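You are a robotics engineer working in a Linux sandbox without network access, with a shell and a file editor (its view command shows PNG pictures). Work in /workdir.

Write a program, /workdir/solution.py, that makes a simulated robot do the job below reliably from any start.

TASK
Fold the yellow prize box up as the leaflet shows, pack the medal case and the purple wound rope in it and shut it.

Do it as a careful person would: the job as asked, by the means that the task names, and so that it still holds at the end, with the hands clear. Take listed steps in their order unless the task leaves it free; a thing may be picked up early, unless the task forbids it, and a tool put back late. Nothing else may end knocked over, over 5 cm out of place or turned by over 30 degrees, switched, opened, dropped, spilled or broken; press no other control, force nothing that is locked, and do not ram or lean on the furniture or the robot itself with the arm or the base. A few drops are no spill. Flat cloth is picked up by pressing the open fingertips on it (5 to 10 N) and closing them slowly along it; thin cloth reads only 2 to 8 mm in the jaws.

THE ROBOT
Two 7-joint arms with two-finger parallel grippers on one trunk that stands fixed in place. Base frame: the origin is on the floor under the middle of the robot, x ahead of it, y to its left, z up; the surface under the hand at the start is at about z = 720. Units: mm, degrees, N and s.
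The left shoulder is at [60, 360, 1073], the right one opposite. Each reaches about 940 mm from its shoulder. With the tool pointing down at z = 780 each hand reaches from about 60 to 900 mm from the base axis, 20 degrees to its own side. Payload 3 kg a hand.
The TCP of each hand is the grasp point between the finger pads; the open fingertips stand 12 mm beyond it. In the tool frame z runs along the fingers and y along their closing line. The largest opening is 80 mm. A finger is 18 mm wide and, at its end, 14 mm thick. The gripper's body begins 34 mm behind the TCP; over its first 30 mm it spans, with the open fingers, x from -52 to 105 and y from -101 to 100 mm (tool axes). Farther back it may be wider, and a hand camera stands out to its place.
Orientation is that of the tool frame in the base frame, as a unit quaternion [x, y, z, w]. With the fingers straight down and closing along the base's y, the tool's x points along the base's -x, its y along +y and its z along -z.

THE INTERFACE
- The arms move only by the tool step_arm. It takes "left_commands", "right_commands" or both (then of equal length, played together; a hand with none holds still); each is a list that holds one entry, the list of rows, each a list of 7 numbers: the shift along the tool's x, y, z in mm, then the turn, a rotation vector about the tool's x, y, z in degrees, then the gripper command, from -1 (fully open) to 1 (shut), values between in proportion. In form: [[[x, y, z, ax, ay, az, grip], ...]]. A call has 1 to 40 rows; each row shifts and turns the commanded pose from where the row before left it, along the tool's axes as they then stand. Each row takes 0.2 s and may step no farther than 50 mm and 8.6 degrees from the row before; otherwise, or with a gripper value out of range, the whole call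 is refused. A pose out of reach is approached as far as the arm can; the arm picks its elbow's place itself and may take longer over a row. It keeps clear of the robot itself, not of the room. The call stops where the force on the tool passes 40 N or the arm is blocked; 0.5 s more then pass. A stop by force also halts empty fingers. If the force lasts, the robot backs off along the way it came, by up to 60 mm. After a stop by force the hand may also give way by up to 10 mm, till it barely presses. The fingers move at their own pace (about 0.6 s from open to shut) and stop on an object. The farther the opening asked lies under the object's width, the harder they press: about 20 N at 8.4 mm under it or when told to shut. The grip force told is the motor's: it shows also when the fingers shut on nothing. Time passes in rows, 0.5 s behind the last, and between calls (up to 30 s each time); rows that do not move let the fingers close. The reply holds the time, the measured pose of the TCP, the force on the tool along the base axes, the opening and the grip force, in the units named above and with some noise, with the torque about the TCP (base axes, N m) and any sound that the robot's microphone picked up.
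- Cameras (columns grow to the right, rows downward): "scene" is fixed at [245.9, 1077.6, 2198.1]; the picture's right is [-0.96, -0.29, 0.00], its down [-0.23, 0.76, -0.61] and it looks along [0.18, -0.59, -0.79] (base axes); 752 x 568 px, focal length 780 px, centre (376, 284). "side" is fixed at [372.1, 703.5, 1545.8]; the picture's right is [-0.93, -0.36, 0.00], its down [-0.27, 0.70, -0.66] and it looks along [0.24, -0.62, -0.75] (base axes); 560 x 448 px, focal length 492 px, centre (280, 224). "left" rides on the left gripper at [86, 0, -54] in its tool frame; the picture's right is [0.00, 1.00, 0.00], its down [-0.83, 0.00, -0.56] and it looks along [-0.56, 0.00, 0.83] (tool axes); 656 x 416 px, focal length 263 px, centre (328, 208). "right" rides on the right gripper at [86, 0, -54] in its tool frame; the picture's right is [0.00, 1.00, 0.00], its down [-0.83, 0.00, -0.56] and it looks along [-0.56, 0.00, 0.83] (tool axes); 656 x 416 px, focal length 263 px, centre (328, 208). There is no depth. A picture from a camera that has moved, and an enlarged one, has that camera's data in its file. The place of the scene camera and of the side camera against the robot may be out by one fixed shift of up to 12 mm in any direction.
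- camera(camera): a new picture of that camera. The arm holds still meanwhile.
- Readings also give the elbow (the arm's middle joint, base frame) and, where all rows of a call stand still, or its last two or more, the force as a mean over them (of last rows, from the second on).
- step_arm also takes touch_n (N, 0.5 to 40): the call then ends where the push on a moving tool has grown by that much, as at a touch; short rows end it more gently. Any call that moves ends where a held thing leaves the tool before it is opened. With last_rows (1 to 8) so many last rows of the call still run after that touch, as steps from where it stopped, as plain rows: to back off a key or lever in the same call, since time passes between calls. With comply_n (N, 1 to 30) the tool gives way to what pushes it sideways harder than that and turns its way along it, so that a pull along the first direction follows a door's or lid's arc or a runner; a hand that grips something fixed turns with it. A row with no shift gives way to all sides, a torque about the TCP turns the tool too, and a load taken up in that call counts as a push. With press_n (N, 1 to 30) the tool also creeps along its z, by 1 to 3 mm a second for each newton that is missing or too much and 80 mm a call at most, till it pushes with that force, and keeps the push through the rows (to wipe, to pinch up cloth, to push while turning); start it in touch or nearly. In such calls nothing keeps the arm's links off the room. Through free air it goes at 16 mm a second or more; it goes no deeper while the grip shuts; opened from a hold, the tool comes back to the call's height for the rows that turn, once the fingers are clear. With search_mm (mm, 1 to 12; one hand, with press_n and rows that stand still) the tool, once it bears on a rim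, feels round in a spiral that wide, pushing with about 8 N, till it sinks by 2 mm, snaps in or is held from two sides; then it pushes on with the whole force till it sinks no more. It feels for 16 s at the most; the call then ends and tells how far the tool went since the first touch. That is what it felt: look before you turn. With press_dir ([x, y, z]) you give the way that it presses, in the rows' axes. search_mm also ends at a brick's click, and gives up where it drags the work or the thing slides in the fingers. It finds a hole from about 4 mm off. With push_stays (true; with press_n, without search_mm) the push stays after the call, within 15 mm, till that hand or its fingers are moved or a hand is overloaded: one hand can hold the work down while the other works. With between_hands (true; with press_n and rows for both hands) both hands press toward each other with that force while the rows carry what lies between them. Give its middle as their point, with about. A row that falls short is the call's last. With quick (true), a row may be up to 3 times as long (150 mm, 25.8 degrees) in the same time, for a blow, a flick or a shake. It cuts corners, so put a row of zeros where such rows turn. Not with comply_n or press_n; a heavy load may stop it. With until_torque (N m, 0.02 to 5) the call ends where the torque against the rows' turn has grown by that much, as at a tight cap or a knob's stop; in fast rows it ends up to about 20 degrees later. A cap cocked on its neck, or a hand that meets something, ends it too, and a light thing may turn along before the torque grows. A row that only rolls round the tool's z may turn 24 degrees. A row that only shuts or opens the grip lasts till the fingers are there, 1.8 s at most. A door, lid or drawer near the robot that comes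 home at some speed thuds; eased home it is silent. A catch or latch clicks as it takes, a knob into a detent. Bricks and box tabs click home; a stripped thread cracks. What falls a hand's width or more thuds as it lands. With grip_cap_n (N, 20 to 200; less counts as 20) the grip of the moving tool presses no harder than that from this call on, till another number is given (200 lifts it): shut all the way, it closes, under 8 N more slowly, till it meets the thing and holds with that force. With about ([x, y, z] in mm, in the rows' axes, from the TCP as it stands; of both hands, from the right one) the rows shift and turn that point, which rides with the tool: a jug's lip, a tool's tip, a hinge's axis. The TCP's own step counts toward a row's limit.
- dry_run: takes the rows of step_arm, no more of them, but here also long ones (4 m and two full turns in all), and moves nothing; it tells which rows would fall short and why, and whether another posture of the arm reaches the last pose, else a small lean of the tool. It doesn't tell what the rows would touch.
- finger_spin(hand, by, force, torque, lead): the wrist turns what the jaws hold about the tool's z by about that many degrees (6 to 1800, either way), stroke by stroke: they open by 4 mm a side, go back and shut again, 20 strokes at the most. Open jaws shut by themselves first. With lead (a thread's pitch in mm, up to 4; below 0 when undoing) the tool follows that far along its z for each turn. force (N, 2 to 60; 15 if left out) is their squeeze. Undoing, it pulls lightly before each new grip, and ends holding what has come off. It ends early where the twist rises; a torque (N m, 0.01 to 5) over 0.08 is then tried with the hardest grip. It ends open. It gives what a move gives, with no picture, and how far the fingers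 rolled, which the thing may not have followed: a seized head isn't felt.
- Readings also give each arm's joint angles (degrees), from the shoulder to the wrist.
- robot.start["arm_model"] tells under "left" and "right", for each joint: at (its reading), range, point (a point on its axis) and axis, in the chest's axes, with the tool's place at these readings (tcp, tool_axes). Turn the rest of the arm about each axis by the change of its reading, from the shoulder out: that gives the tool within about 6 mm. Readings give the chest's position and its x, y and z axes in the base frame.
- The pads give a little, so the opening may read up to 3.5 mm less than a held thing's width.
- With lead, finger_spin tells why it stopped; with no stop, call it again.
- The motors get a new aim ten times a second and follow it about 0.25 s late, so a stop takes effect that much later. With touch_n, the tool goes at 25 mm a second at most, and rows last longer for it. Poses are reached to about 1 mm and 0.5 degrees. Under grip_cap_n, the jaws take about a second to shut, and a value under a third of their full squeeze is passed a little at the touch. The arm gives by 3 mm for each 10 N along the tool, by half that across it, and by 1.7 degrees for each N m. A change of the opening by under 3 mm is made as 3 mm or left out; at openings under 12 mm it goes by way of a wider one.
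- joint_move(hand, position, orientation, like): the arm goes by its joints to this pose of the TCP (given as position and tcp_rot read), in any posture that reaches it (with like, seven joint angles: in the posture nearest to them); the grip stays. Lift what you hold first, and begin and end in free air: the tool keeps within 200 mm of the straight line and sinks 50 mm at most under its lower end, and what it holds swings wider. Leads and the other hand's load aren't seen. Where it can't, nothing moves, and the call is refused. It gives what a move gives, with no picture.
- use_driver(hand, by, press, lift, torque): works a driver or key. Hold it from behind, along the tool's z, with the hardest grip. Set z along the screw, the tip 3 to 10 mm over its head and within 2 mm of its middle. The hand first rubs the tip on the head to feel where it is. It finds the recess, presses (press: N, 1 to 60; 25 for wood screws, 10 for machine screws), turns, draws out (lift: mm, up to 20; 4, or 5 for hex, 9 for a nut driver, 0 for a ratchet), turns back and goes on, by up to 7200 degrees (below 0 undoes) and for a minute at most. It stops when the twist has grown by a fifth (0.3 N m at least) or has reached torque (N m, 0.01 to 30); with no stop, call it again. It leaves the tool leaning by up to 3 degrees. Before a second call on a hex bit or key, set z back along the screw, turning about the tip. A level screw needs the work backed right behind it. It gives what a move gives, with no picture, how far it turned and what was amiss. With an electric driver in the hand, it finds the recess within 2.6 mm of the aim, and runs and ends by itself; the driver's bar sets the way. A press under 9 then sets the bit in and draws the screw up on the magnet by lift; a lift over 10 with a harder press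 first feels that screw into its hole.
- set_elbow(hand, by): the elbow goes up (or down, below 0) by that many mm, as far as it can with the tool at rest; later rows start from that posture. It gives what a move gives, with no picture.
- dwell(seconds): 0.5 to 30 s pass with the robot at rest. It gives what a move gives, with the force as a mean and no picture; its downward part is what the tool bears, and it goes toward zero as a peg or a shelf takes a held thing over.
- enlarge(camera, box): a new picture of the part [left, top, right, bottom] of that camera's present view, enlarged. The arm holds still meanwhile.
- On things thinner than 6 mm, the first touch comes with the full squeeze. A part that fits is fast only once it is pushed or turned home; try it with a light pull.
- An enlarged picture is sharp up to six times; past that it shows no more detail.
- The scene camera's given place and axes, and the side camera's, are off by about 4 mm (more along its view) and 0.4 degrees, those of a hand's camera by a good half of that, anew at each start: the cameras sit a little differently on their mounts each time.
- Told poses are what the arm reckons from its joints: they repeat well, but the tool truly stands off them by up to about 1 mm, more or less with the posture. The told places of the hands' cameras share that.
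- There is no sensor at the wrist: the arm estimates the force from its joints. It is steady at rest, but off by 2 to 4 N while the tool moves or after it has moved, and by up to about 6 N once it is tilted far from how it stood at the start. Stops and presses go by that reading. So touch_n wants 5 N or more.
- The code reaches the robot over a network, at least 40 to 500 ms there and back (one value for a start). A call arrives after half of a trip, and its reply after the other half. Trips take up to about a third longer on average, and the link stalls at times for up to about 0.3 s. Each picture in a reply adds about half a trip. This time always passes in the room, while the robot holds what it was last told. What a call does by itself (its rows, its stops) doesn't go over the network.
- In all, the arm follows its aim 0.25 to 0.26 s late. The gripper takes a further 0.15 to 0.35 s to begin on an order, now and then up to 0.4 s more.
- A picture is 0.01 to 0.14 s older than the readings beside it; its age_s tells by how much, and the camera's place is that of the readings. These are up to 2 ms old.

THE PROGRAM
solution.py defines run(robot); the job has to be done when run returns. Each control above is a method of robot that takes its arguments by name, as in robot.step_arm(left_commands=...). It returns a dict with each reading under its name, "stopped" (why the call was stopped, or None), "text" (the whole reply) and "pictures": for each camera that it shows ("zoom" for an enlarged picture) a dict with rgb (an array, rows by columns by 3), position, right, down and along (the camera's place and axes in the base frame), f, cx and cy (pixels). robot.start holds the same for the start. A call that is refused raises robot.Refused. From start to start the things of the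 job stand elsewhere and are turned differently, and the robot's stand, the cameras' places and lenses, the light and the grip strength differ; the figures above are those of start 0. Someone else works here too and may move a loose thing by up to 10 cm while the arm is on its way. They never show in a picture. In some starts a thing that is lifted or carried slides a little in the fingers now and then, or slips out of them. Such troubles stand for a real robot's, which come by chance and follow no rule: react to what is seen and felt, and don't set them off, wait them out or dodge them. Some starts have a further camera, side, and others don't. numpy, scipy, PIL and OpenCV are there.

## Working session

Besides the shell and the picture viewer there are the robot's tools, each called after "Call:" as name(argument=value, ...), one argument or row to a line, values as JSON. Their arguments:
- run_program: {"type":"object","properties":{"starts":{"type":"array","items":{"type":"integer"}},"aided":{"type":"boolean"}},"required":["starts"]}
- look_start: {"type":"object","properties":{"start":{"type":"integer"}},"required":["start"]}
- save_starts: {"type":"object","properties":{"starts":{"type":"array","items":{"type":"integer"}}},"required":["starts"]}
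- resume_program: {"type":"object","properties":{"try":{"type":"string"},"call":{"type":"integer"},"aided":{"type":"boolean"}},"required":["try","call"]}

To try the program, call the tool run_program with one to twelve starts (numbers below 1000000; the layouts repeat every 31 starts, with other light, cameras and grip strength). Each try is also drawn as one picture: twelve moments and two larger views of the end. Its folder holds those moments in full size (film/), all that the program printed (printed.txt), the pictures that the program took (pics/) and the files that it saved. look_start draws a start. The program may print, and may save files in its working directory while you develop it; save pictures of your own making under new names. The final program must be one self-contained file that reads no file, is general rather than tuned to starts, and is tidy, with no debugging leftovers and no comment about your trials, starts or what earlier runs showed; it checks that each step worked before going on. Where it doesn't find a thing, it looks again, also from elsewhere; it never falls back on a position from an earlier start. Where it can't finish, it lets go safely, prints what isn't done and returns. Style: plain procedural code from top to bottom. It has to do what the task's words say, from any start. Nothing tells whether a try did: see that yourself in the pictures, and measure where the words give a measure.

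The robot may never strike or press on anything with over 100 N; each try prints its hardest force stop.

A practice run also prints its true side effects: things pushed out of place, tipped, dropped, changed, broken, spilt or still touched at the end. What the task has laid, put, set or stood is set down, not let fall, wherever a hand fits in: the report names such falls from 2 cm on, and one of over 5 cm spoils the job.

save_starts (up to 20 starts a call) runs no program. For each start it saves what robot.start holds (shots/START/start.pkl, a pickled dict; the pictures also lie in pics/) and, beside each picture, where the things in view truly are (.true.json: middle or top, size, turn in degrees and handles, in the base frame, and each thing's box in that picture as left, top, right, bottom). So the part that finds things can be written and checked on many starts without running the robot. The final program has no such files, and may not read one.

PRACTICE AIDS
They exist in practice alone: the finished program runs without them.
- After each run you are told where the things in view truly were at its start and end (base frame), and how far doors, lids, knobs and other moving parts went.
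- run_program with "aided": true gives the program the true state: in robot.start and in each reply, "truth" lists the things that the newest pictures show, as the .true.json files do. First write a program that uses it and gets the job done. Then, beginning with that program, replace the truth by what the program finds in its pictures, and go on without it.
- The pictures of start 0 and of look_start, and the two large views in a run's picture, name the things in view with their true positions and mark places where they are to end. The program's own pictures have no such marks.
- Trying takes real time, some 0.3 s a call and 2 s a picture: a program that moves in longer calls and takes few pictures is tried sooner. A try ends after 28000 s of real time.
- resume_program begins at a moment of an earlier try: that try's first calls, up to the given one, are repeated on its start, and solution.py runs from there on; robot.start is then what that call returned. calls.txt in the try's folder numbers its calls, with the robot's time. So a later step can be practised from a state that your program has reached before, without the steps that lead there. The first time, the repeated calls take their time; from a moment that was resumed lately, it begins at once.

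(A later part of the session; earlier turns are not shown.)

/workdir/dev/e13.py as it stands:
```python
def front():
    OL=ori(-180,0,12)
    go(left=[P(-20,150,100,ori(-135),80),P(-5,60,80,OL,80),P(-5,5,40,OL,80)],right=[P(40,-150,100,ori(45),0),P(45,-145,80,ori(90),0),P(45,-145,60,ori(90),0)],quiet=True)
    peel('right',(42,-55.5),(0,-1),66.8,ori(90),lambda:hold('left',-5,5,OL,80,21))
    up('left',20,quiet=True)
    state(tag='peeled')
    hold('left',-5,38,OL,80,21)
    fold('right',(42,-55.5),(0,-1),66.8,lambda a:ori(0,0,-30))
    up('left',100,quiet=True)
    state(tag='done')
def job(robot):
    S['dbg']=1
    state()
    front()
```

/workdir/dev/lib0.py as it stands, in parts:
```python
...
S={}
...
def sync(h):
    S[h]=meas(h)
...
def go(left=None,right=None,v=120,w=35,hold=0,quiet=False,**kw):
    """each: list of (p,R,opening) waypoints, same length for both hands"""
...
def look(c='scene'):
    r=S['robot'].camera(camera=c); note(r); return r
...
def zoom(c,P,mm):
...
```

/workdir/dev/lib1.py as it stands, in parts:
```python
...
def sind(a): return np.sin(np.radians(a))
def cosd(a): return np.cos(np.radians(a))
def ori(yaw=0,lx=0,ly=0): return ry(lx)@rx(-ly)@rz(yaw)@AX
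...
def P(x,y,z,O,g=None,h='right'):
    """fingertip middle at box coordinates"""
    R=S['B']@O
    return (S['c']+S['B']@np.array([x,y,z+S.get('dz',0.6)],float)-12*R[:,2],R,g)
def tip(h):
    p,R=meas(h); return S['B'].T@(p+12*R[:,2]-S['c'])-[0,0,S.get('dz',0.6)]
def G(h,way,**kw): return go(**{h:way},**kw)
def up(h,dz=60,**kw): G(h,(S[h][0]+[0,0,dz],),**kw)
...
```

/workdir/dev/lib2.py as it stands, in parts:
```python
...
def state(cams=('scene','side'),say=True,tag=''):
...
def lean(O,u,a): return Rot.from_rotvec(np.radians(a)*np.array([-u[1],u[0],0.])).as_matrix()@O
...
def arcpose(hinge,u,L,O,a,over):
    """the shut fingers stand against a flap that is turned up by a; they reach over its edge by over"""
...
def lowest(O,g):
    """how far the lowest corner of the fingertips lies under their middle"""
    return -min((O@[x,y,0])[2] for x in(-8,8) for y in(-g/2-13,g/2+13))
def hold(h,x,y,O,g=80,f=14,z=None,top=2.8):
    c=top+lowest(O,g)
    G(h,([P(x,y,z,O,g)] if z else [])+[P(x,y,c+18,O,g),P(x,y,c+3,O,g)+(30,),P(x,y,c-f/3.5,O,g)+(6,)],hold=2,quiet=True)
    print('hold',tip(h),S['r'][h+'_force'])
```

```bash
cd /workdir; cat > dev/e16.py <<'E'
def trial(f,tilt,lifts,O=None,dz=.5):
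    h='right';hinge=np.array([42,-55.5]);u=np.array([0,-1.]);L=66.8;O=ori(90);u3=np.array([*u,0])
    O=lean(O,u,tilt)
    OL=ori(-180,0,12)
    at=lambda r,zz:P(*(hinge+u*(r+13)),zz+lowest(O,0),O,0)
    G(h,[at(L+5,20),at(L+5,3)+(30,)],quiet=True)
    G(h,at(L+5,-4)+(6,),touch_n=5,quiet=True)
    z0=tip(h)[2]-lowest(O,0)
    pd=list(map(float,S[h][1].T@S['B']@[*-u,0]))
    G(h,[at(L+5,z0+dz)],v=15,quiet=True)
    hold('left',-5,5,OL,80,21)
    G(h,[at(L+2,z0+dz)],v=15,quiet=True)
    G(h,(None,),hold=7,press_n=f,press_dir=pd,quiet=True)
    t0=tip(h); s=f'f={f} tilt={tilt} touch {z0:.1f} z {t0[2]-lowest(O,0):.1f} edge {(t0[:2]-hinge)@u-13-L:.1f}:'
    done=0
    for z in lifts:
        G(h,(S[h][0]+[0,0,z-done],),v=20,hold=1,press_n=f,press_dir=pd,quiet=True); done=z
        state(('scene',),say=False); t=tip(h)-t0
        s+=f" | up {t[2]:.1f} in {t[1]:.1f} card {L*sind(S['A']['front']):.1f} F{S['r'][h+'_force'][2]:.0f}"
        if t[1]>8: break
    print(s)
    p=S[h][0]+S['B']@u3*(10+t[1])
    G(h,[(p,),(p+[0,0,20],)],v=60,quiet=True); up('left',20,quiet=True)
    state(tag='after')
def job(robot):
    state()
    OL=ori(-180,0,12)
    go(left=[P(-20,150,100,ori(-135),80),P(-5,60,80,OL,80),P(-5,5,40,OL,80)],right=[P(40,-150,100,ori(45),0),P(45,-145,80,ori(90),0),P(45,-145,60,ori(90),0)],quiet=True)
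    trial(8,0,(2,5,8))
    trial(12,0,(2,5,8))
    trial(12,10,(2,5,8))
    trial(12,0,(2,5,8,12,16,22,30))
E
./m dev/e16.py
```

```text
(no output)
```

Call:
resume_program(
  try="runs/034_start18",
  call=50,
  aided=true,
)

```text
start 18: the program ran to its end; ended at 110 s after 27 calls; force stops 1, the hardest at 40 N; side effects: prize box is still touched; picture: runs/037_start18/film.png
truly, at the start (base frame, mm): yellow prize box middle [506.0, 49.0, 721.0], turned -82.0 degrees; medal case middle [592.0, -296.0, 728.0], turned 169.0 degrees; yellow prize box inside top [510.0, 50.0, 723.0], turned -82.0 degrees; purple wound rope middle [644.0, 465.0, 736.0], turned -83.0 degrees; yellow prize box right inner wall middle [534.0, -159.0, 721.0], turned to 0.0 degrees (shut 90.0, open 0.0); yellow prize box right wall top middle [529.0, -123.0, 721.0], turned to 0.0 degrees (shut 90.0, open 0.0); yellow prize box right outer wall middle [524.0, -86.0, 721.0], turned to -0.0 degrees (shut 90.0, open 0.0); yellow prize box right front ear middle [436.0, -86.0, 721.0], turned to -0.0 degrees (shut 90.0, open 0.0); yellow prize box right back ear middle [609.0, -63.0, 721.0], turned to 0.0 degrees (shut 90.0, open 0.0); yellow prize box left inner wall middle [479.0, 258.0, 721.0], turned to 0.0 degrees (shut 90.0, open 0.0); yellow prize box left wall top middle [484.0, 222.0, 721.0], turned to 0.0 degrees (shut 90.0, open 0.0); yellow prize box right lid wing middle [696.0, -43.0, 721.0], turned to 0.0 degrees (shut 90.0, open 0.0); yellow prize box left back ear middle [577.0, 184.0, 721.0], turned to 0.0 degrees (shut 90.0, open 0.0); yellow prize box left outer wall middle [488.0, 185.0, 721.0], turned to -0.0 degrees (shut 90.0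, open 0.0); yellow prize box front wall middle [418.0, 38.0, 721.0], turned to 0.0 degrees (shut 90.0, open 0.0); yellow prize box left lid wing middle [666.0, 188.0, 721.0], turned to 0.0 degrees (shut 90.0, open 0.0)
truly, at the end (base frame, mm): yellow prize box middle [477.0, -15.0, 721.0], turned -1.0 degrees; medal case middle [592.0, -296.0, 728.0], turned 169.0 degrees; yellow prize box inside top [477.0, -11.0, 723.0], turned -1.0 degrees; purple wound rope middle [644.0, 465.0, 736.0], turned -83.0 degrees; yellow prize box front wall middle [476.0, -104.0, 722.0], turned to 0.2 degrees (shut 90.0, open 0.0); yellow prize box back wall middle [479.0, 74.0, 722.0], turned to 0.0 degrees (shut 90.0, open 0.0); yellow prize box right front ear middle [600.0, -105.0, 722.0], turned to 0.1 degrees (shut 90.0, open 0.0); yellow prize box left outer wall middle [340.0, -13.0, 722.0], turned to 0.3 degrees (shut 90.0, open 0.0); yellow prize box right outer wall middle [614.0, -18.0, 722.0], turned to 0.1 degrees (shut 90.0, open 0.0); yellow prize box left back ear middle [354.0, 75.0, 722.0], turned to 0.3 degrees (shut 90.0, open 0.0); yellow prize box left front ear middle [351.0, -101.0, 722.0], turned to 0.2 degrees (shut 90.0, open 0.0); yellow prize box right back ear middle [604.0, 70.0, 722.0], turned to 0.2 degrees (shut 90.0, open 0.0); yellow prize box left wall top middle [303.0, -12.0, 722.0], turned to 0.3 degrees (shut 90.0, open 0.0); yellow prize box lid middle [481.0, 161.0, 722.0], turned to -0.0 degrees (shut 90.0, open 0.0); yellow prize box right wall top middle [651.0, -19.0, 722.0], turned to 0.5 degrees (shut 90.0, open 0.0); yellow prize box left inner wall middle [267.0, -11.0, 722.0], turned to -0.0 degrees (shut 90.0, open 0.0)
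truly, parts that move: yellow prize box right inner wall turns from 90 (shut) to 0 (open) degrees: 0 at the start, 0 to 0 on the way, 0 at the end; yellow prize box right wall top turns from 90 (shut) to 0 (open) degrees: 0 at the start, 0 to 0.5 on the way, 0.5 at the end; yellow prize box right outer wall turns from 90 (shut) to 0 (open) degrees: -0 at the start, -0 to 0.1 on the way, 0.1 at the end; yellow prize box right front ear turns from 90 (shut) to 0 (open) degrees: -0 at the start, -0 to 0.1 on the way, 0.1 at the end; yellow prize box right back ear turns from 90 (shut) to 0 (open) degrees: 0 at the start, 0 to 0.2 on the way, 0.2 at the end; yellow prize box left inner wall turns from 90 (shut) to 0 (open) degrees: 0 at the start, 0 to 0 on the way, -0 at the end; yellow prize box left wall top turns from 90 (shut) to 0 (open) degrees: 0 at the start, 0 to 0.4 on the way, 0.3 at the end; yellow prize box right lid wing turns from 90 (shut) to 0 (open) degrees: 0 at the start, 0 to 0.2 on the way, 0.2 at the end
 [] t=75 box [476.  -20.2] -1.8 tilt 0 
hold [-4.5  4.5  4.8] [-2.8, 1.8, 12.7]
f=8 tilt=0 touch -0.2 z 0.6 edge -1.5: | up 1.8 in -1.8 card 2.0 F-1 | up 4.9 in -1.5 card 4.7 F-2 | up 7.0 in -1.1 card 7.0 F-2
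 [after] t=99 box [476.6 -18.8] -1.4 tilt 0 
hold [-4.8  4.3  4.7] [-4.8, 3.2, 14.4]
STOP stopped in row 3 (left hand): the force on the tool passed i
 [FAILED] t=109 box [477.2 -15.3] -1.1 tilt 0
```

```bash
cd /workdir; cat >> dev/lib2.py <<'E'
def peel(h,hinge,u,L,O,holder,f=8,top=45,z=60,tilt=20,dz=.3,leave=True):
    hinge=np.array(hinge,float);u=np.array(u,float);u3=np.array([*u,0])
    at=lambda r,zz:P(*(hinge+u*(r+13)),zz,O,0)
    G(h,[at(L+5,z),at(L+5,20),at(L+5,3)+(30,)],quiet=True)
    G(h,at(L+5,-4)+(6,),touch_n=5,quiet=True)
    z0=tip(h)[2]
    pd=list(map(float,S[h][1].T@S['B']@[*-u,0]))
    G(h,[at(L+5,z0+dz)],v=15,quiet=True)
    holder()
    for k in range(4):
        G(h,[at(L+2,z0+dz)],v=15,quiet=True)
        G(h,(None,),hold=6,press_n=f,press_dir=pd,quiet=True)
        r0=(tip(h)[:2]-hinge)@u-13; print(' touch',round(z0,1),'edge',round(r0-L,1),'z',round(tip(h)[2],1),end=' ')
        if r0-L<-9: raise Short
        def way(a):
            Q=lean(O,u,np.interp(L*sind(a),[3,22],[0,tilt]))
            t=arcpose(hinge,u,L,Q,a,1.4)+u3*(r0-L)+[0,0,z0+dz]
            return P(*t,Q,0)
        G(h,[way(a) for a in (2,4,7,10,14,18,22,26,30,35,40,45,50,55) if a<=top],v=35,press_n=f,press_dir=pd,hold=2,quiet=True)
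        off=(S['B'].T@(S[h][0]-way(top)[0]))@-u3
        print('off',round(off,1))
        if S.get('dbg'): state(('scene',),tag='lifted')
        p=S[h][0]+S['B']@u3*(L*(1-cosd(top))+8+max(off,0))
        if off<6: break
        G(h,[(p,),at(L+5,20),at(L+5,3)+(30,),at(L+5,z0+dz)+(6,)],v=60,quiet=True)
        if S.get('dbg'): state(('scene',),tag='slipped')
    if leave: G(h,[(p,),(p+[0,0,25],)],v=60,quiet=True)
E
./m dev/e13.py
```

```text
(no output)
```

Call:
resume_program(
  try="runs/034_start18",
  call=50,
  aided=true,
)

```text
start 18: the program ran to its end; ended at 100 s after 14 calls; force stops 1, the hardest at 40 N; side effects: prize box is still touched; picture: runs/038_start18/film.png
truly, at the start (base frame, mm): yellow prize box middle [506.0, 49.0, 721.0], turned -82.0 degrees; medal case middle [592.0, -296.0, 728.0], turned 169.0 degrees; yellow prize box inside top [510.0, 50.0, 723.0], turned -82.0 degrees; purple wound rope middle [644.0, 465.0, 736.0], turned -83.0 degrees; yellow prize box right inner wall middle [534.0, -159.0, 721.0], turned to 0.0 degrees (shut 90.0, open 0.0); yellow prize box right wall top middle [529.0, -123.0, 721.0], turned to 0.0 degrees (shut 90.0, open 0.0); yellow prize box right outer wall middle [524.0, -86.0, 721.0], turned to -0.0 degrees (shut 90.0, open 0.0); yellow prize box right front ear middle [436.0, -86.0, 721.0], turned to -0.0 degrees (shut 90.0, open 0.0); yellow prize box right back ear middle [609.0, -63.0, 721.0], turned to 0.0 degrees (shut 90.0, open 0.0); yellow prize box left inner wall middle [479.0, 258.0, 721.0], turned to 0.0 degrees (shut 90.0, open 0.0); yellow prize box left wall top middle [484.0, 222.0, 721.0], turned to 0.0 degrees (shut 90.0, open 0.0); yellow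 prize box right lid wing middle [696.0, -43.0, 721.0], turned to 0.0 degrees (shut 90.0, open 0.0); yellow prize box left back ear middle [577.0, 184.0, 721.0], turned to 0.0 degrees (shut 90.0, open 0.0); yellow prize box left outer wall middle [488.0, 185.0, 721.0], turned to -0.0 degrees (shut 90.0, open 0.0); yellow prize box front wall middle [418.0, 38.0, 721.0], turned to 0.0 degrees (shut 90.0, open 0.0); yellow prize box left lid wing middle [666.0, 188.0, 721.0], turned to 0.0 degrees (shut 90.0, open 0.0)
truly, at the end (base frame, mm): yellow prize box middle [477.0, -18.0, 721.0], turned -1.0 degrees; medal case middle [592.0, -296.0, 728.0], turned 169.0 degrees; yellow prize box inside top [478.0, -14.0, 723.0], turned -1.0 degrees; purple wound rope middle [644.0, 465.0, 736.0], turned -83.0 degrees; yellow prize box front wall middle [476.0, -107.0, 723.0], turned to 3.1 degrees (shut 90.0, open 0.0); yellow prize box back wall middle [479.0, 71.0, 722.0], turned to 0.0 degrees (shut 90.0, open 0.0); yellow prize box right front ear middle [600.0, -108.0, 723.0], turned to 0.1 degrees (shut 90.0, open 0.0); yellow prize box left outer wall middle [340.0, -15.0, 722.0], turned to 0.1 degrees (shut 90.0, open 0.0); yellow prize box right outer wall middle [614.0, -21.0, 722.0], turned to 0.0 degrees (shut 90.0, open 0.0); yellow prize box left back ear middle [355.0, 72.0, 722.0], turned to 0.3 degrees (shut 90.0, open 0.0); yellow prize box left front ear middle [351.0, -103.0, 723.0], turned to 0.1 degrees (shut 90.0, open 0.0); yellow prize box right back ear middle [604.0, 67.0, 722.0], turned to 0.2 degrees (shut 90.0, open 0.0); yellow prize box left wall top middle [304.0, -15.0, 722.0], turned to 0.4 degrees (shut 90.0, open 0.0); yellow prize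 box lid middle [481.0, 158.0, 722.0], turned to -0.0 degrees (shut 90.0, open 0.0); yellow prize box right wall top middle [651.0, -22.0, 722.0], turned to 0.5 degrees (shut 90.0, open 0.0); yellow prize box left lid wing middle [364.0, 160.0, 722.0], turned to 0.3 degrees (shut 90.0, open 0.0)
truly, parts that move: yellow prize box right inner wall turns from 90 (shut) to 0 (open) degrees: 0 at the start, 0 to 0 on the way, 0 at the end; yellow prize box right wall top turns from 90 (shut) to 0 (open) degrees: 0 at the start, 0 to 0.5 on the way, 0.5 at the end; yellow prize box right outer wall turns from 90 (shut) to 0 (open) degrees: -0 at the start, -0 to -0 on the way, 0 at the end; yellow prize box right front ear turns from 90 (shut) to 0 (open) degrees: -0 at the start, -0 to 0.1 on the way, 0.1 at the end; yellow prize box right back ear turns from 90 (shut) to 0 (open) degrees: 0 at the start, 0 to 0.2 on the way, 0.2 at the end; yellow prize box left inner wall turns from 90 (shut) to 0 (open) degrees: 0 at the start, 0 to 0 on the way, -0 at the end; yellow prize box left wall top turns from 90 (shut) to 0 (open) degrees: 0 at the start, 0 to 0.4 on the way, 0.4 at the end; yellow prize box right lid wing turns from 90 (shut) to 0 (open) degrees: 0 at the start, 0 to 0.2 on the way, 0.2 at the end
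 [] t=75 box [476.  -20.2] -1.8 tilt 0 
hold [-4.8  5.   4.8] [-5.0, 4.2, 14.0]
 touch 0.1 edge -1.5 z 0.9 off 8.6
 [lifted] t=97 box [476.4 -18.3] -1.2 tilt 0 front=3
STOP stopped in row 7 (left hand): the force on the tool passed i
 [FAILED] t=99 box [477.3 -18.2] -1.2 tilt 0 front=3
```

```bash
cd /workdir; tail -22 runs/038_start18/calls.txt | cut -c1-220; ls runs/038_start18 runs/038_start18/film runs/038_start18/pics | tail -30
```

```text
43 66.7 s step_arm
44 67.8 s step_arm
45 68.0 s camera
46 68.3 s camera
47 70.0 s step_arm
48 72.5 s step_arm
49 74.3 s step_arm
50 75.4 s step_arm
51 75.5 s camera
52 75.8 s camera
53 82.3 s step_arm
54 84.2 s step_arm
55 86.0 s step_arm
56 86.9 s step_arm
57 90.3 s step_arm
58 91.2 s step_arm
59 93.3 s step_arm
60 96.7 s step_arm
61 97.0 s camera
62 99.1 s step_arm
63 99.3 s camera
64 99.5 s camera
film.png
pics
printed.txt
solution.py

runs/038_start18/film:
00_74s.png
01_76s.png
02_76s.png
03_82s.png
04_90s.png
05_90s.png
06_97s.png
07_97s.png
08_97s.png
09_99s.png
10_99s.png
11_100s.png

runs/038_start18/pics:
068_scene.json
068_scene.png
069_side.json
069_side.png
081_scene.json
081_scene.png
083_scene.json
083_scene.png
084_side.json
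084_side.png
```

View /workdir/runs/038_start18/film.png

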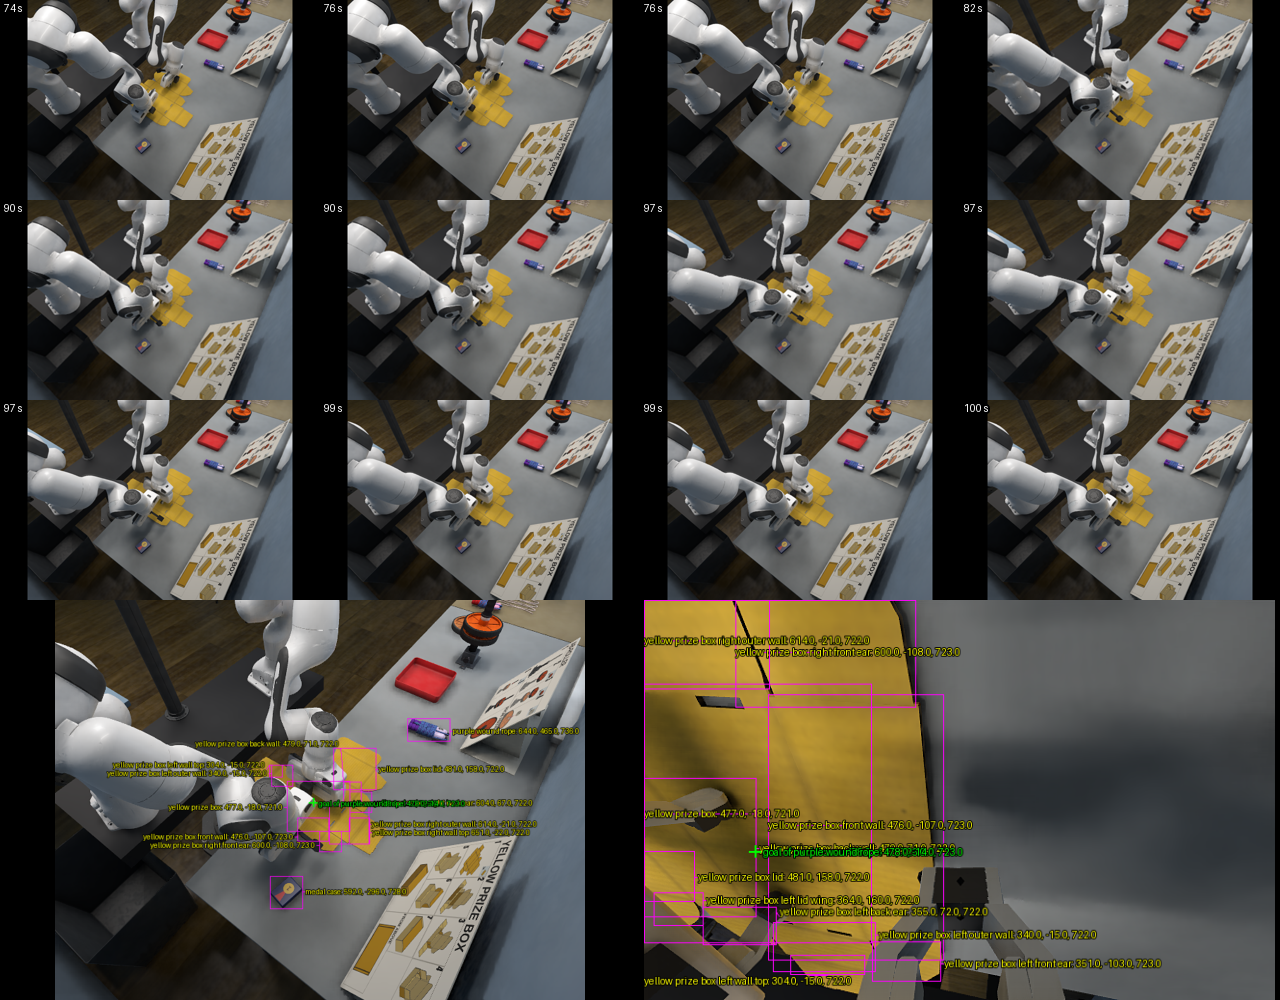

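```bash
cd /workdir; cat > dev/e17.py <<'E'
def watch(tag,n=10,rows=5):
    s=tag+': '
    for k in range(n):
        r=S['robot'].step_arm(right_commands=[[[0,0,(-3 if k%2==0 else 3),0,0,0,1]]*rows]); S['r']=r
        s+=f"{r['left_force'][2]:.0f}"+('! ' if r['stopped'] else ' ')
        if r['stopped']:
            print(r['text'][:400].replace('\n',' ')); sync('left');sync('right'); break
    print(s,tip('left'),S['r']['left_force'],S['r']['left_wrist_torque'],S['r']['left_gripper_width'])
    up('left',20,quiet=True)
def job(robot):
    state(); S['lax']=1
    OL=ori(-180,0,12)
    go(left=[P(-20,150,100,ori(-135),80),P(-5,60,80,OL,80),P(-5,5,40,OL,80)],right=[P(40,-150,100,ori(45),0),P(45,-145,80,ori(90),0),P(45,-145,60,ori(90),0)],quiet=True)
    for O,g,f,tag in((OL,80,21,'12/80'),(ori(-180),80,21,'0/80'),(OL,0,21,'12/0'),(ori(-180),0,21,'0/0'),(ori(-180,6,6),0,21,'corner/0'),(OL,60,21,'12/60'),(OL,80,30,'12/80 hard'),(ori(-180,6,6),0,30,'corner/0 hard')):
        hold('left',-5,5,O,g,f); watch(tag,8)
E
./m dev/e17.py
```

```text
(no output)
```

Call:
resume_program(
  try="runs/034_start18",
  call=50,
  aided=true,
)

```text
start 18: the program ran to its end; ended at 226 s after 83 calls; force stops 0; side effects: none; picture: runs/039_start18/film.png
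truly, at the start (base frame, mm): yellow prize box middle [506.0, 49.0, 721.0], turned -82.0 degrees; medal case middle [592.0, -296.0, 728.0], turned 169.0 degrees; yellow prize box inside top [510.0, 50.0, 723.0], turned -82.0 degrees; purple wound rope middle [644.0, 465.0, 736.0], turned -83.0 degrees; yellow prize box right inner wall middle [534.0, -159.0, 721.0], turned to 0.0 degrees (shut 90.0, open 0.0); yellow prize box right wall top middle [529.0, -123.0, 721.0], turned to 0.0 degrees (shut 90.0, open 0.0); yellow prize box right outer wall middle [524.0, -86.0, 721.0], turned to -0.0 degrees (shut 90.0, open 0.0); yellow prize box right front ear middle [436.0, -86.0, 721.0], turned to -0.0 degrees (shut 90.0, open 0.0); yellow prize box right back ear middle [609.0, -63.0, 721.0], turned to 0.0 degrees (shut 90.0, open 0.0); yellow prize box left inner wall middle [479.0, 258.0, 721.0], turned to 0.0 degrees (shut 90.0, open 0.0); yellow prize box left wall top middle [484.0, 222.0, 721.0], turned to 0.0 degrees (shut 90.0, open 0.0); yellow prize box right lid wing middle [696.0, -43.0, 721.0], turned to 0.0 degrees (shut 90.0, open 0.0); yellow prize box left back ear middle [577.0, 184.0, 721.0], turned to 0.0 degrees (shut 90.0, open 0.0); yellow prize box left outer wall middle [488.0, 185.0, 721.0], turned to -0.0 degrees (shut 90.0, open 0.0); yellow prize box front wall middle [418.0, 38.0, 721.0], turned to 0.0 degrees (shut 90.0, open 0.0); yellow prize box left lid wing middle [666.0, 188.0, 721.0], turned to 0.0 degrees (shut 90.0, open 0.0)
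truly, at the end (base frame, mm): yellow prize box middle [477.0, -22.0, 721.0], turned -2.0 degrees; medal case middle [592.0, -296.0, 728.0], turned 169.0 degrees; yellow prize box inside top [478.0, -18.0, 723.0], turned -2.0 degrees; purple wound rope middle [644.0, 465.0, 736.0], turned -83.0 degrees; yellow prize box back wall middle [480.0, 67.0, 722.0], turned to 0.0 degrees (shut 90.0, open 0.0); yellow prize box front wall middle [475.0, -111.0, 722.0], turned to 0.0 degrees (shut 90.0, open 0.0); yellow prize box right front ear middle [599.0, -114.0, 722.0], turned to 0.1 degrees (shut 90.0, open 0.0); yellow prize box left outer wall middle [341.0, -18.0, 722.0], turned to 0.0 degrees (shut 90.0, open 0.0); yellow prize box right outer wall middle [614.0, -27.0, 722.0], turned to 0.0 degrees (shut 90.0, open 0.0); yellow prize box left back ear middle [356.0, 70.0, 722.0], turned to 0.2 degrees (shut 90.0, open 0.0); yellow prize box left front ear middle [350.0, -106.0, 722.0], turned to 0.1 degrees (shut 90.0, open 0.0); yellow prize box right back ear middle [605.0, 61.0, 722.0], turned to 0.2 degrees (shut 90.0, open 0.0); yellow prize box left wall top middle [304.0, -16.0, 722.0], turned to 0.4 degrees (shut 90.0, open 0.0); yellow prize box lid middle [483.0, 154.0, 721.0], turned to -0.0 degrees (shut 90.0, open 0.0); yellow prize box right wall top middle [651.0, -28.0, 722.0], turned to 0.4 degrees (shut 90.0, open 0.0); yellow prize box left lid wing middle [367.0, 158.0, 722.0], turned to 0.2 degrees (shut 90.0, open 0.0)
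truly, parts that move: yellow prize box right inner wall turns from 90 (shut) to 0 (open) degrees: 0 at the start, 0 to 0 on the way, 0 at the end; yellow prize box right wall top turns from 90 (shut) to 0 (open) degrees: 0 at the start, 0 to 0.5 on the way, 0.4 at the end; yellow prize box right outer wall turns from 90 (shut) to 0 (open) degrees: -0 at the start, -0 to -0 on the way, 0 at the end; yellow prize box right front ear turns from 90 (shut) to 0 (open) degrees: -0 at the start, -0 to 0.1 on the way, 0.1 at the end; yellow prize box right back ear turns from 90 (shut) to 0 (open) degrees: 0 at the start, 0 to 0.2 on the way, 0.2 at the end; yellow prize box left inner wall turns from 90 (shut) to 0 (open) degrees: 0 at the start, 0 to 0 on the way, -0 at the end; yellow prize box left wall top turns from 90 (shut) to 0 (open) degrees: 0 at the start, 0 to 0.4 on the way, 0.4 at the end; yellow prize box right lid wing turns from 90 (shut) to 0 (open) degrees: 0 at the start, 0 to 0.2 on the way, 0.2 at the end
 [] t=75 box [476.  -20.2] -1.8 tilt 0 
hold [-4.5  3.8  5.1] [-5.4, 4.2, 13.5]
12/80: 13 14 13 13 13 13 13 13  [-4.3  3.7  5.1] [-4.8, 3.7, 13.3] [0.13, -0.18, -0.04] 79.8
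hold [-4.4  3.8  3.2] [-2.1, 3.1, 13.5]
0/80: 13 13 13 13 13 13 12 13  [-4.2  3.7  3.2] [-1.8, 2.8, 13.0] [-0.09, 0.05, 0.2] 79.6
hold [-4.4  4.1  4.7] [-2.3, 5.0, 14.5]
12/0: 15 14 14 15 14 14 14 14  [-4.3  3.7  4.8] [-1.9, 4.4, 14.4] [0.13, -0.07, -0.01] 0.0
hold [-4.3  3.6  3.1] [-3.4, 5.9, 15.0]
0/0: 15 14 14 15 13 15 15 15  [-4.1  3.4  3.1] [-2.9, 5.1, 14.7] [0.0, -0.09, -0.12] 0.0
hold [-4.4  3.5  4.6] [-1.3, 2.5, 9.2]
corner/0: 9 9 9 10 9 9 10 9  [-4.3  3.5  4.6] [-1.2, 2.4, 9.3] [0.01, -0.1, 0.19] 0.0
hold [-4.7  3.3  4.8] [-3.5, 3.9, 13.2]
12/60: 13 13 13 14 13 13 13 14  [-4.5  3.3  4.8] [-3.3, 3.8, 13.5] [0.07, 0.11, 0.18] 60.3
hold [-4.7  2.7  4.8] [-6.2, 4.4, 16.4]
12/80 hard: 19 19 18 19 18 19 18 19  [-4.4  2.5  4.7] [-6.2, 4.1, 18.6] [0.25, 0.05, 0.13] 80.1
hold [-4.5  2.3  4.2] [-2.8, 4.4, 14.2]
corner/0 hard: 14 14 14 14 14 14 14 14  [-4.3  2.2  4.2] [-2.3, 4.0, 14.0] [-0.18, -0.1, 0.05] 0.0
```

```bash
cd /workdir; cat > dev/e18.py <<'E'
def job(robot):
    state(); S['lax']=1; h='right'; S['rightg']=0
    hinge=np.array([42,-55.5]);u=np.array([0,-1.]);L=66.8;O=ori(90);u3=np.array([*u,0])
    at=lambda r,zz:P(*(hinge+u*(r+13)),zz,O,0)
    def rep(t):
        r=S['r']; print(t,tip('right'),r['right_force'],tip('left'),r['left_force'],np.array(r['left_joint angles']))
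    rep('start')
    p=S[h][0]+S['B']@u3*37
    G(h,[(p,)],v=60,quiet=True); rep('out')
    G(h,at(L+5,45),v=60,quiet=True); rep('45'); 
    for z in (35,28,20,12,5):
        G(h,at(L+5,z),v=60,quiet=True); rep(z)
    for r in (2,0,-2,-4,-6,-8):
        G(h,at(L+r,9),v=60,quiet=True); rep(r)
    look('left');look('right');zoom('scene',S['c']+[0,-30,70],120);zoom('side',S['c']+[0,-30,70],120)
E
./m dev/e18.py
```

```text
(no output)
```

Call:
resume_program(
  try="runs/038_start18",
  call=61,
  aided=true,
)

```text
start 18: the program ran to its end; ended at 111 s after 20 calls; force stops 1, the hardest at 40 N; side effects: prize box is still touched; picture: runs/040_start18/film.png
truly, at the start (base frame, mm): yellow prize box middle [506.0, 49.0, 721.0], turned -82.0 degrees; medal case middle [592.0, -296.0, 728.0], turned 169.0 degrees; yellow prize box inside top [510.0, 50.0, 723.0], turned -82.0 degrees; purple wound rope middle [644.0, 465.0, 736.0], turned -83.0 degrees; yellow prize box right inner wall middle [534.0, -159.0, 721.0], turned to 0.0 degrees (shut 90.0, open 0.0); yellow prize box right wall top middle [529.0, -123.0, 721.0], turned to 0.0 degrees (shut 90.0, open 0.0); yellow prize box right outer wall middle [524.0, -86.0, 721.0], turned to -0.0 degrees (shut 90.0, open 0.0); yellow prize box right front ear middle [436.0, -86.0, 721.0], turned to -0.0 degrees (shut 90.0, open 0.0); yellow prize box right back ear middle [609.0, -63.0, 721.0], turned to 0.0 degrees (shut 90.0, open 0.0); yellow prize box left inner wall middle [479.0, 258.0, 721.0], turned to 0.0 degrees (shut 90.0, open 0.0); yellow prize box left wall top middle [484.0, 222.0, 721.0], turned to 0.0 degrees (shut 90.0, open 0.0); yellow prize box right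 lid wing middle [696.0, -43.0, 721.0], turned to 0.0 degrees (shut 90.0, open 0.0); yellow prize box left back ear middle [577.0, 184.0, 721.0], turned to 0.0 degrees (shut 90.0, open 0.0); yellow prize box left outer wall middle [488.0, 185.0, 721.0], turned to -0.0 degrees (shut 90.0, open 0.0); yellow prize box front wall middle [418.0, 38.0, 721.0], turned to 0.0 degrees (shut 90.0, open 0.0); yellow prize box left lid wing middle [666.0, 188.0, 721.0], turned to 0.0 degrees (shut 90.0, open 0.0)
truly, at the end (base frame, mm): yellow prize box middle [477.0, -19.0, 721.0], turned -1.0 degrees; medal case middle [592.0, -296.0, 728.0], turned 169.0 degrees; yellow prize box inside top [477.0, -15.0, 723.0], turned -1.0 degrees; purple wound rope middle [644.0, 465.0, 736.0], turned -83.0 degrees; yellow prize box front wall middle [475.0, -108.0, 723.0], turned to 3.1 degrees (shut 90.0, open 0.0); yellow prize box back wall middle [479.0, 70.0, 721.0], turned to 0.0 degrees (shut 90.0, open 0.0); yellow prize box right front ear middle [599.0, -109.0, 723.0], turned to 0.1 degrees (shut 90.0, open 0.0); yellow prize box left outer wall middle [340.0, -16.0, 722.0], turned to 0.1 degrees (shut 90.0, open 0.0); yellow prize box right outer wall middle [614.0, -22.0, 721.0], turned to -0.0 degrees (shut 90.0, open 0.0); yellow prize box left back ear middle [354.0, 72.0, 722.0], turned to 0.3 degrees (shut 90.0, open 0.0); yellow prize box left front ear middle [350.0, -104.0, 723.0], turned to 0.1 degrees (shut 90.0, open 0.0); yellow prize box right back ear middle [603.0, 66.0, 722.0], turned to 0.2 degrees (shut 90.0, open 0.0); yellow prize box left wall top middle [303.0, -15.0, 722.0], turned to 0.4 degrees (shut 90.0, open 0.0); yellow prize box lid middle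 [481.0, 158.0, 721.0], turned to -0.0 degrees (shut 90.0, open 0.0); yellow prize box right wall top middle [650.0, -23.0, 722.0], turned to 0.5 degrees (shut 90.0, open 0.0); yellow prize box left lid wing middle [364.0, 160.0, 722.0], turned to 0.3 degrees (shut 90.0, open 0.0)
truly, parts that move: yellow prize box right inner wall turns from 90 (shut) to 0 (open) degrees: 0 at the start, 0 to 0 on the way, 0 at the end; yellow prize box right wall top turns from 90 (shut) to 0 (open) degrees: 0 at the start, 0 to 0.5 on the way, 0.5 at the end; yellow prize box right outer wall turns from 90 (shut) to 0 (open) degrees: -0 at the start, -0 to -0 on the way, -0 at the end; yellow prize box right front ear turns from 90 (shut) to 0 (open) degrees: -0 at the start, -0 to 0.1 on the way, 0.1 at the end; yellow prize box right back ear turns from 90 (shut) to 0 (open) degrees: 0 at the start, 0 to 0.2 on the way, 0.2 at the end; yellow prize box left inner wall turns from 90 (shut) to 0 (open) degrees: 0 at the start, 0 to 0 on the way, 0 at the end; yellow prize box left wall top turns from 90 (shut) to 0 (open) degrees: 0 at the start, 0 to 0.4 on the way, 0.4 at the end; yellow prize box right lid wing turns from 90 (shut) to 0 (open) degrees: 0 at the start, 0 to 0.2 on the way, 0.2 at the end
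 [] t=97 box [476.4 -18.3] -1.2 tilt 0 front=3
start [  39.5 -106.6   44.8] [-1.6, -0.4, -0.3] [-4.6  3.5  4.8] [-3.4, 5.6, 13.7] [ 23.6  38.4  15.9 126.9   0.6   9.  -56.8]
out [  39.  -143.3   44.7] [1.9, 0.2, 0.3] [-4.6  3.5  4.8] [-3.0, 5.7, 13.0] [ 23.6  38.4  15.9 126.9   0.6   9.  -56.8]
STOP stopped in row 3 (left hand): the force on the tool passed i
45 [  39.7 -139.9   44.1] [1.2, 2.7, 0.5] [-4.   4.9  5.3] [-0.7, 2.5, 0.0] [ 23.3  38.3  16.  127.    0.6   8.9 -56.9]
35 [  42.7 -143.8   33.5] [0.4, 1.0, -0.9] [-4.2  3.3  5. ] [0.9, -1.1, 1.7] [ 23.4  38.4  16.1 126.9   0.6   9.  -56.9]
28 [  42.  -142.5   26.4] [-0.3, -0.7, 0.9] [-4.2  3.3  5. ] [0.4, -0.5, 2.3] [ 23.3  38.4  16.1 126.9   0.6   9.  -56.9]
20 [  42.1 -142.9   19. ] [0.5, 1.2, 0.5] [-4.2  3.4  5. ] [0.0, -0.1, 3.5] [ 23.4  38.4  16.1 127.    0.6   9.  -56.9]
12 [  41.8 -143.4   10.5] [0.6, 0.1, 0.1] [-4.3  3.4  5. ] [0.3, -0.1, 2.8] [ 23.4  38.4  16.1 127.    0.6   9.  -56.9]
5 [  42.3 -142.8    3.8] [0.1, 0.9, 0.0] [-4.3  3.4  5. ] [0.2, -0.1, 2.6] [ 23.4  38.4  16.1 127.    0.6   9.  -56.9]
2 [  42.3 -140.3    7.7] [1.5, 0.8, 0.3] [-4.3  3.4  5. ] [0.8, -0.8, 1.5] [ 23.4  38.3  16.1 127.    0.6   9.  -56.9]
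0 [  42.  -138.     7.6] [0.2, 1.0, -0.2] [-4.3  3.4  5. ] [0.4, -0.5, 2.2] [ 23.4  38.4  16.1 127.    0.6   9.  -56.9]
-2 [  42.5 -136.2    7.8] [-1.0, 0.2, -0.5] [-4.3  3.4  5. ] [0.5, -0.6, 2.1] [ 23.4  38.4  16.1 127.    0.6   9.  -56.9]
-4 [  42.1 -133.7    8. ] [-0.9, 0.5, 0.2] [-4.3  3.4  5. ] [0.5, -0.6, 2.0] [ 23.4  38.4  16.1 127.    0.6   9.  -56.9]
-6 [  42.1 -132.4    7.8] [0.3, -0.3, 0.4] [-4.3  3.4  5. ] [0.5, -0.6, 2.2] [ 23.4  38.4  16.1 127.    0.6   9.  -56.9]
-8 [  41.7 -130.3    7.8] [-0.3, 0.9, -1.3] [-4.3  3.4  5. ] [0.5, -0.5, 2.1] [ 23.4  38.4  16.1 127.    0.6   9.  -56.9]
```

```bash
cd /workdir; cat > dev/e18.py <<'E'
def job(robot):
    state(); S['lax']=1; h='right'; S['rightg']=0
    hinge=np.array([42,-55.5]);u=np.array([0,-1.]);L=66.8;O=ori(90);u3=np.array([*u,0])
    at=lambda r,zz,O=O:P(*(hinge+u*(r+13)),zz,O,0)
    def rep(t):
        r=S['r']; print(t,r['time_s'],r['right_force'],r['left_force'],np.array(r['right_joint angles']),r['right_elbow'])
    rep('start')
    G(h,(None,),hold=30,quiet=True); rep('waited')
    p=S[h][0]+S['B']@u3*37
    G(h,[(p,)],v=60,quiet=True); rep('out')
    for k in range(2):
        for a in (15,10,5,0,5,10,15,20):
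            G(h,at(L+5,45,lean(O,u,a)),v=60,quiet=True); rep(a)
    for k in range(3):
        for a in (0,20):
            G(h,at(L+5,45,lean(O,u,a)),v=60,quiet=True); rep(a)
E
./m dev/e18.py
```

```text
(no output)
```

Call:
resume_program(
  try="runs/038_start18",
  call=61,
  aided=true,
)

```text
start 18: the program ran to its end; ended at 129 s after 26 calls; force stops 0; side effects: prize box is still touched; picture: runs/041_start18/film.png
truly, at the start (base frame, mm): yellow prize box middle [506.0, 49.0, 721.0], turned -82.0 degrees; medal case middle [592.0, -296.0, 728.0], turned 169.0 degrees; yellow prize box inside top [510.0, 50.0, 723.0], turned -82.0 degrees; purple wound rope middle [644.0, 465.0, 736.0], turned -83.0 degrees; yellow prize box right inner wall middle [534.0, -159.0, 721.0], turned to 0.0 degrees (shut 90.0, open 0.0); yellow prize box right wall top middle [529.0, -123.0, 721.0], turned to 0.0 degrees (shut 90.0, open 0.0); yellow prize box right outer wall middle [524.0, -86.0, 721.0], turned to -0.0 degrees (shut 90.0, open 0.0); yellow prize box right front ear middle [436.0, -86.0, 721.0], turned to -0.0 degrees (shut 90.0, open 0.0); yellow prize box right back ear middle [609.0, -63.0, 721.0], turned to 0.0 degrees (shut 90.0, open 0.0); yellow prize box left inner wall middle [479.0, 258.0, 721.0], turned to 0.0 degrees (shut 90.0, open 0.0); yellow prize box left wall top middle [484.0, 222.0, 721.0], turned to 0.0 degrees (shut 90.0, open 0.0); yellow prize box right lid wing middle [696.0, -43.0, 721.0], turned to 0.0 degrees (shut 90.0, open 0.0); yellow prize box left back ear middle [577.0, 184.0, 721.0], turned to 0.0 degrees (shut 90.0, open 0.0); yellow prize box left outer wall middle [488.0, 185.0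, 721.0], turned to -0.0 degrees (shut 90.0, open 0.0); yellow prize box front wall middle [418.0, 38.0, 721.0], turned to 0.0 degrees (shut 90.0, open 0.0); yellow prize box left lid wing middle [666.0, 188.0, 721.0], turned to 0.0 degrees (shut 90.0, open 0.0)
truly, at the end (base frame, mm): yellow prize box middle [477.0, -19.0, 721.0], turned -1.0 degrees; medal case middle [592.0, -296.0, 728.0], turned 169.0 degrees; yellow prize box inside top [477.0, -15.0, 723.0], turned -1.0 degrees; purple wound rope middle [644.0, 465.0, 736.0], turned -83.0 degrees; yellow prize box back wall middle [479.0, 70.0, 722.0], turned to 0.0 degrees (shut 90.0, open 0.0); yellow prize box front wall middle [475.0, -108.0, 723.0], turned to 3.1 degrees (shut 90.0, open 0.0); yellow prize box right front ear middle [600.0, -109.0, 723.0], turned to 0.1 degrees (shut 90.0, open 0.0); yellow prize box left outer wall middle [340.0, -16.0, 722.0], turned to 0.2 degrees (shut 90.0, open 0.0); yellow prize box right outer wall middle [614.0, -22.0, 721.0], turned to 0.0 degrees (shut 90.0, open 0.0); yellow prize box left back ear middle [354.0, 71.0, 722.0], turned to 0.3 degrees (shut 90.0, open 0.0); yellow prize box left front ear middle [350.0, -104.0, 723.0], turned to 0.1 degrees (shut 90.0, open 0.0); yellow prize box right back ear middle [603.0, 66.0, 722.0], turned to 0.2 degrees (shut 90.0, open 0.0); yellow prize box left wall top middle [303.0, -15.0, 722.0], turned to 0.4 degrees (shut 90.0, open 0.0); yellow prize box lid middle [481.0, 157.0, 722.0], turned to -0.0 degrees (shut 90.0, open 0.0); yellow prize box right wall top middle [651.0, -23.0, 722.0], turned to 0.5 degrees (shut 90.0, open 0.0); yellow prize box left lid wing middle [364.0, 160.0, 722.0], turned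 to 0.3 degrees (shut 90.0, open 0.0)
truly, parts that move: yellow prize box right inner wall turns from 90 (shut) to 0 (open) degrees: 0 at the start, 0 to 0 on the way, 0 at the end; yellow prize box right wall top turns from 90 (shut) to 0 (open) degrees: 0 at the start, 0 to 0.5 on the way, 0.5 at the end; yellow prize box right outer wall turns from 90 (shut) to 0 (open) degrees: -0 at the start, -0 to -0 on the way, 0 at the end; yellow prize box right front ear turns from 90 (shut) to 0 (open) degrees: -0 at the start, -0 to 0.1 on the way, 0.1 at the end; yellow prize box right back ear turns from 90 (shut) to 0 (open) degrees: 0 at the start, 0 to 0.2 on the way, 0.2 at the end; yellow prize box left inner wall turns from 90 (shut) to 0 (open) degrees: 0 at the start, 0 to 0 on the way, 0 at the end; yellow prize box left wall top turns from 90 (shut) to 0 (open) degrees: 0 at the start, 0 to 0.4 on the way, 0.4 at the end; yellow prize box right lid wing turns from 90 (shut) to 0 (open) degrees: 0 at the start, 0 to 0 on the way, 0 at the end
1.1]
10 107.8 [0.0, 0.1, -0.3] [-2.2, 4.3, 12.5] [ -27.8   36.6   41.1  135.6  -44.1   18.6 -129.2] [296.0, -423.2, 1290.0]
5 108.7 [0.9, 0.9, -0.2] [-2.3, 2.7, 12.3] [ -23.    34.4   38.7  134.6  -45.4   22.4 -125.3] [293.0, -402.9, 1296.9]
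0 109.7 [-0.6, -0.4, 0.7] [-2.6, 4.4, 12.9] [ -19.1   33.3   37.   133.   -46.3   27.  -122.3] [291.9, -387.9, 1300.7]
5 110.6 [0.0, 0.8, 0.3] [-2.2, 3.4, 12.7] [ -23.1   34.5   38.6  134.5  -45.4   22.1 -125.5] [294.0, -403.0, 1296.8]
10 111.6 [1.1, 1.0, -1.1] [-3.1, 4.7, 14.5] [ -27.5   36.4   40.9  135.7  -44.    18.5 -129.3] [296.1, -421.8, 1289.9]
15 112.5 [0.9, 0.1, 1.2] [-2.7, 4.8, 13.1] [ -32.    38.9   43.2  136.7  -43.2   15.2 -133. ] [297.9, -442.1, 1281.0]
20 113.5 [1.0, 0.9, -1.1] [-2.2, 2.4, 12.2] [ -36.7   42.2   45.5  137.4  -42.5   12.6 -136.8] [300.1, -464.9, 1268.1]
15 114.4 [0.8, -0.6, 0.3] [-2.4, 4.2, 12.6] [ -32.    38.9   43.2  136.6  -43.    15.3 -133. ] [298.0, -442.0, 1281.1]
10 115.3 [0.2, -0.2, -0.2] [-1.2, 2.2, 11.5] [ -27.6   36.4   41.   135.7  -43.7   18.6 -129.5] [296.0, -421.9, 1290.0]
5 116.1 [0.6, -1.7, -0.7] [-2.1, 2.7, 12.4] [ -23.    34.3   38.5  134.6  -45.2   22.1 -125.6] [293.0, -403.0, 1298.0]
0 117.1 [0.9, -1.2, -0.7] [-2.0, 2.8, 12.6] [ -19.    33.1   36.8  133.1  -46.1   26.6 -122.5] [292.2, -387.2, 1301.9]
5 118.1 [1.3, 0.3, -0.5] [-2.0, 2.6, 12.3] [ -23.    34.4   38.8  134.4  -44.6   22.7 -126.1] [293.0, -403.0, 1296.8]
10 119.0 [-0.2, 0.2, 0.4] [-2.2, 4.1, 12.6] [ -26.9   36.    40.5  135.8  -43.9   18.4 -129.2] [295.0, -419.0, 1292.0]
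15 120.0 [-0.1, 0.1, 0.7] [-2.3, 3.6, 12.4] [ -31.9   38.7   43.   136.8  -42.8   15.  -133.5] [297.0, -441.0, 1282.0]
20 120.9 [1.9, -0.2, -1.1] [-1.9, 2.6, 12.1] [ -36.8   41.9   45.8  137.5  -42.    12.9 -137.5] [299.1, -464.9, 1269.9]
0 122.2 [1.3, -1.6, 0.5] [-2.5, 2.5, 12.8] [ -18.4   32.9   36.4  133.1  -45.9   26.6 -122.8] [290.9, -386.0, 1302.0]
20 123.4 [1.6, -0.2, 0.0] [-2.1, 4.1, 12.6] [ -36.8   41.8   45.7  137.7  -41.2   12.5 -138.1] [298.9, -465.0, 1270.0]
0 124.7 [-0.3, -1.2, -1.3] [-1.1, 1.3, 11.3] [ -16.8   32.3   34.8  133.3  -43.6   25.7 -124.3] [289.9, -379.9, 1304.0]
20 126.1 [0.7, -0.6, 0.7] [-1.9, 2.9, 12.2] [ -35.5   40.9   44.8  137.9  -38.8   11.9 -139.7] [298.0, -459.1, 1273.1]
0 127.3 [0.0, 0.1, -1.6] [-2.2, 2.8, 12.9] [ -16.    31.9   34.3  133.4  -43.3   25.8 -124.3] [288.9, -377.9, 1304.9]
20 128.8 [0.4, 0.4, -0.2] [-1.3, 2.8, 11.7] [ -35.2   40.7   44.7  138.1  -38.    11.8 -140.1] [298.0, -457.0, 1273.9]
```

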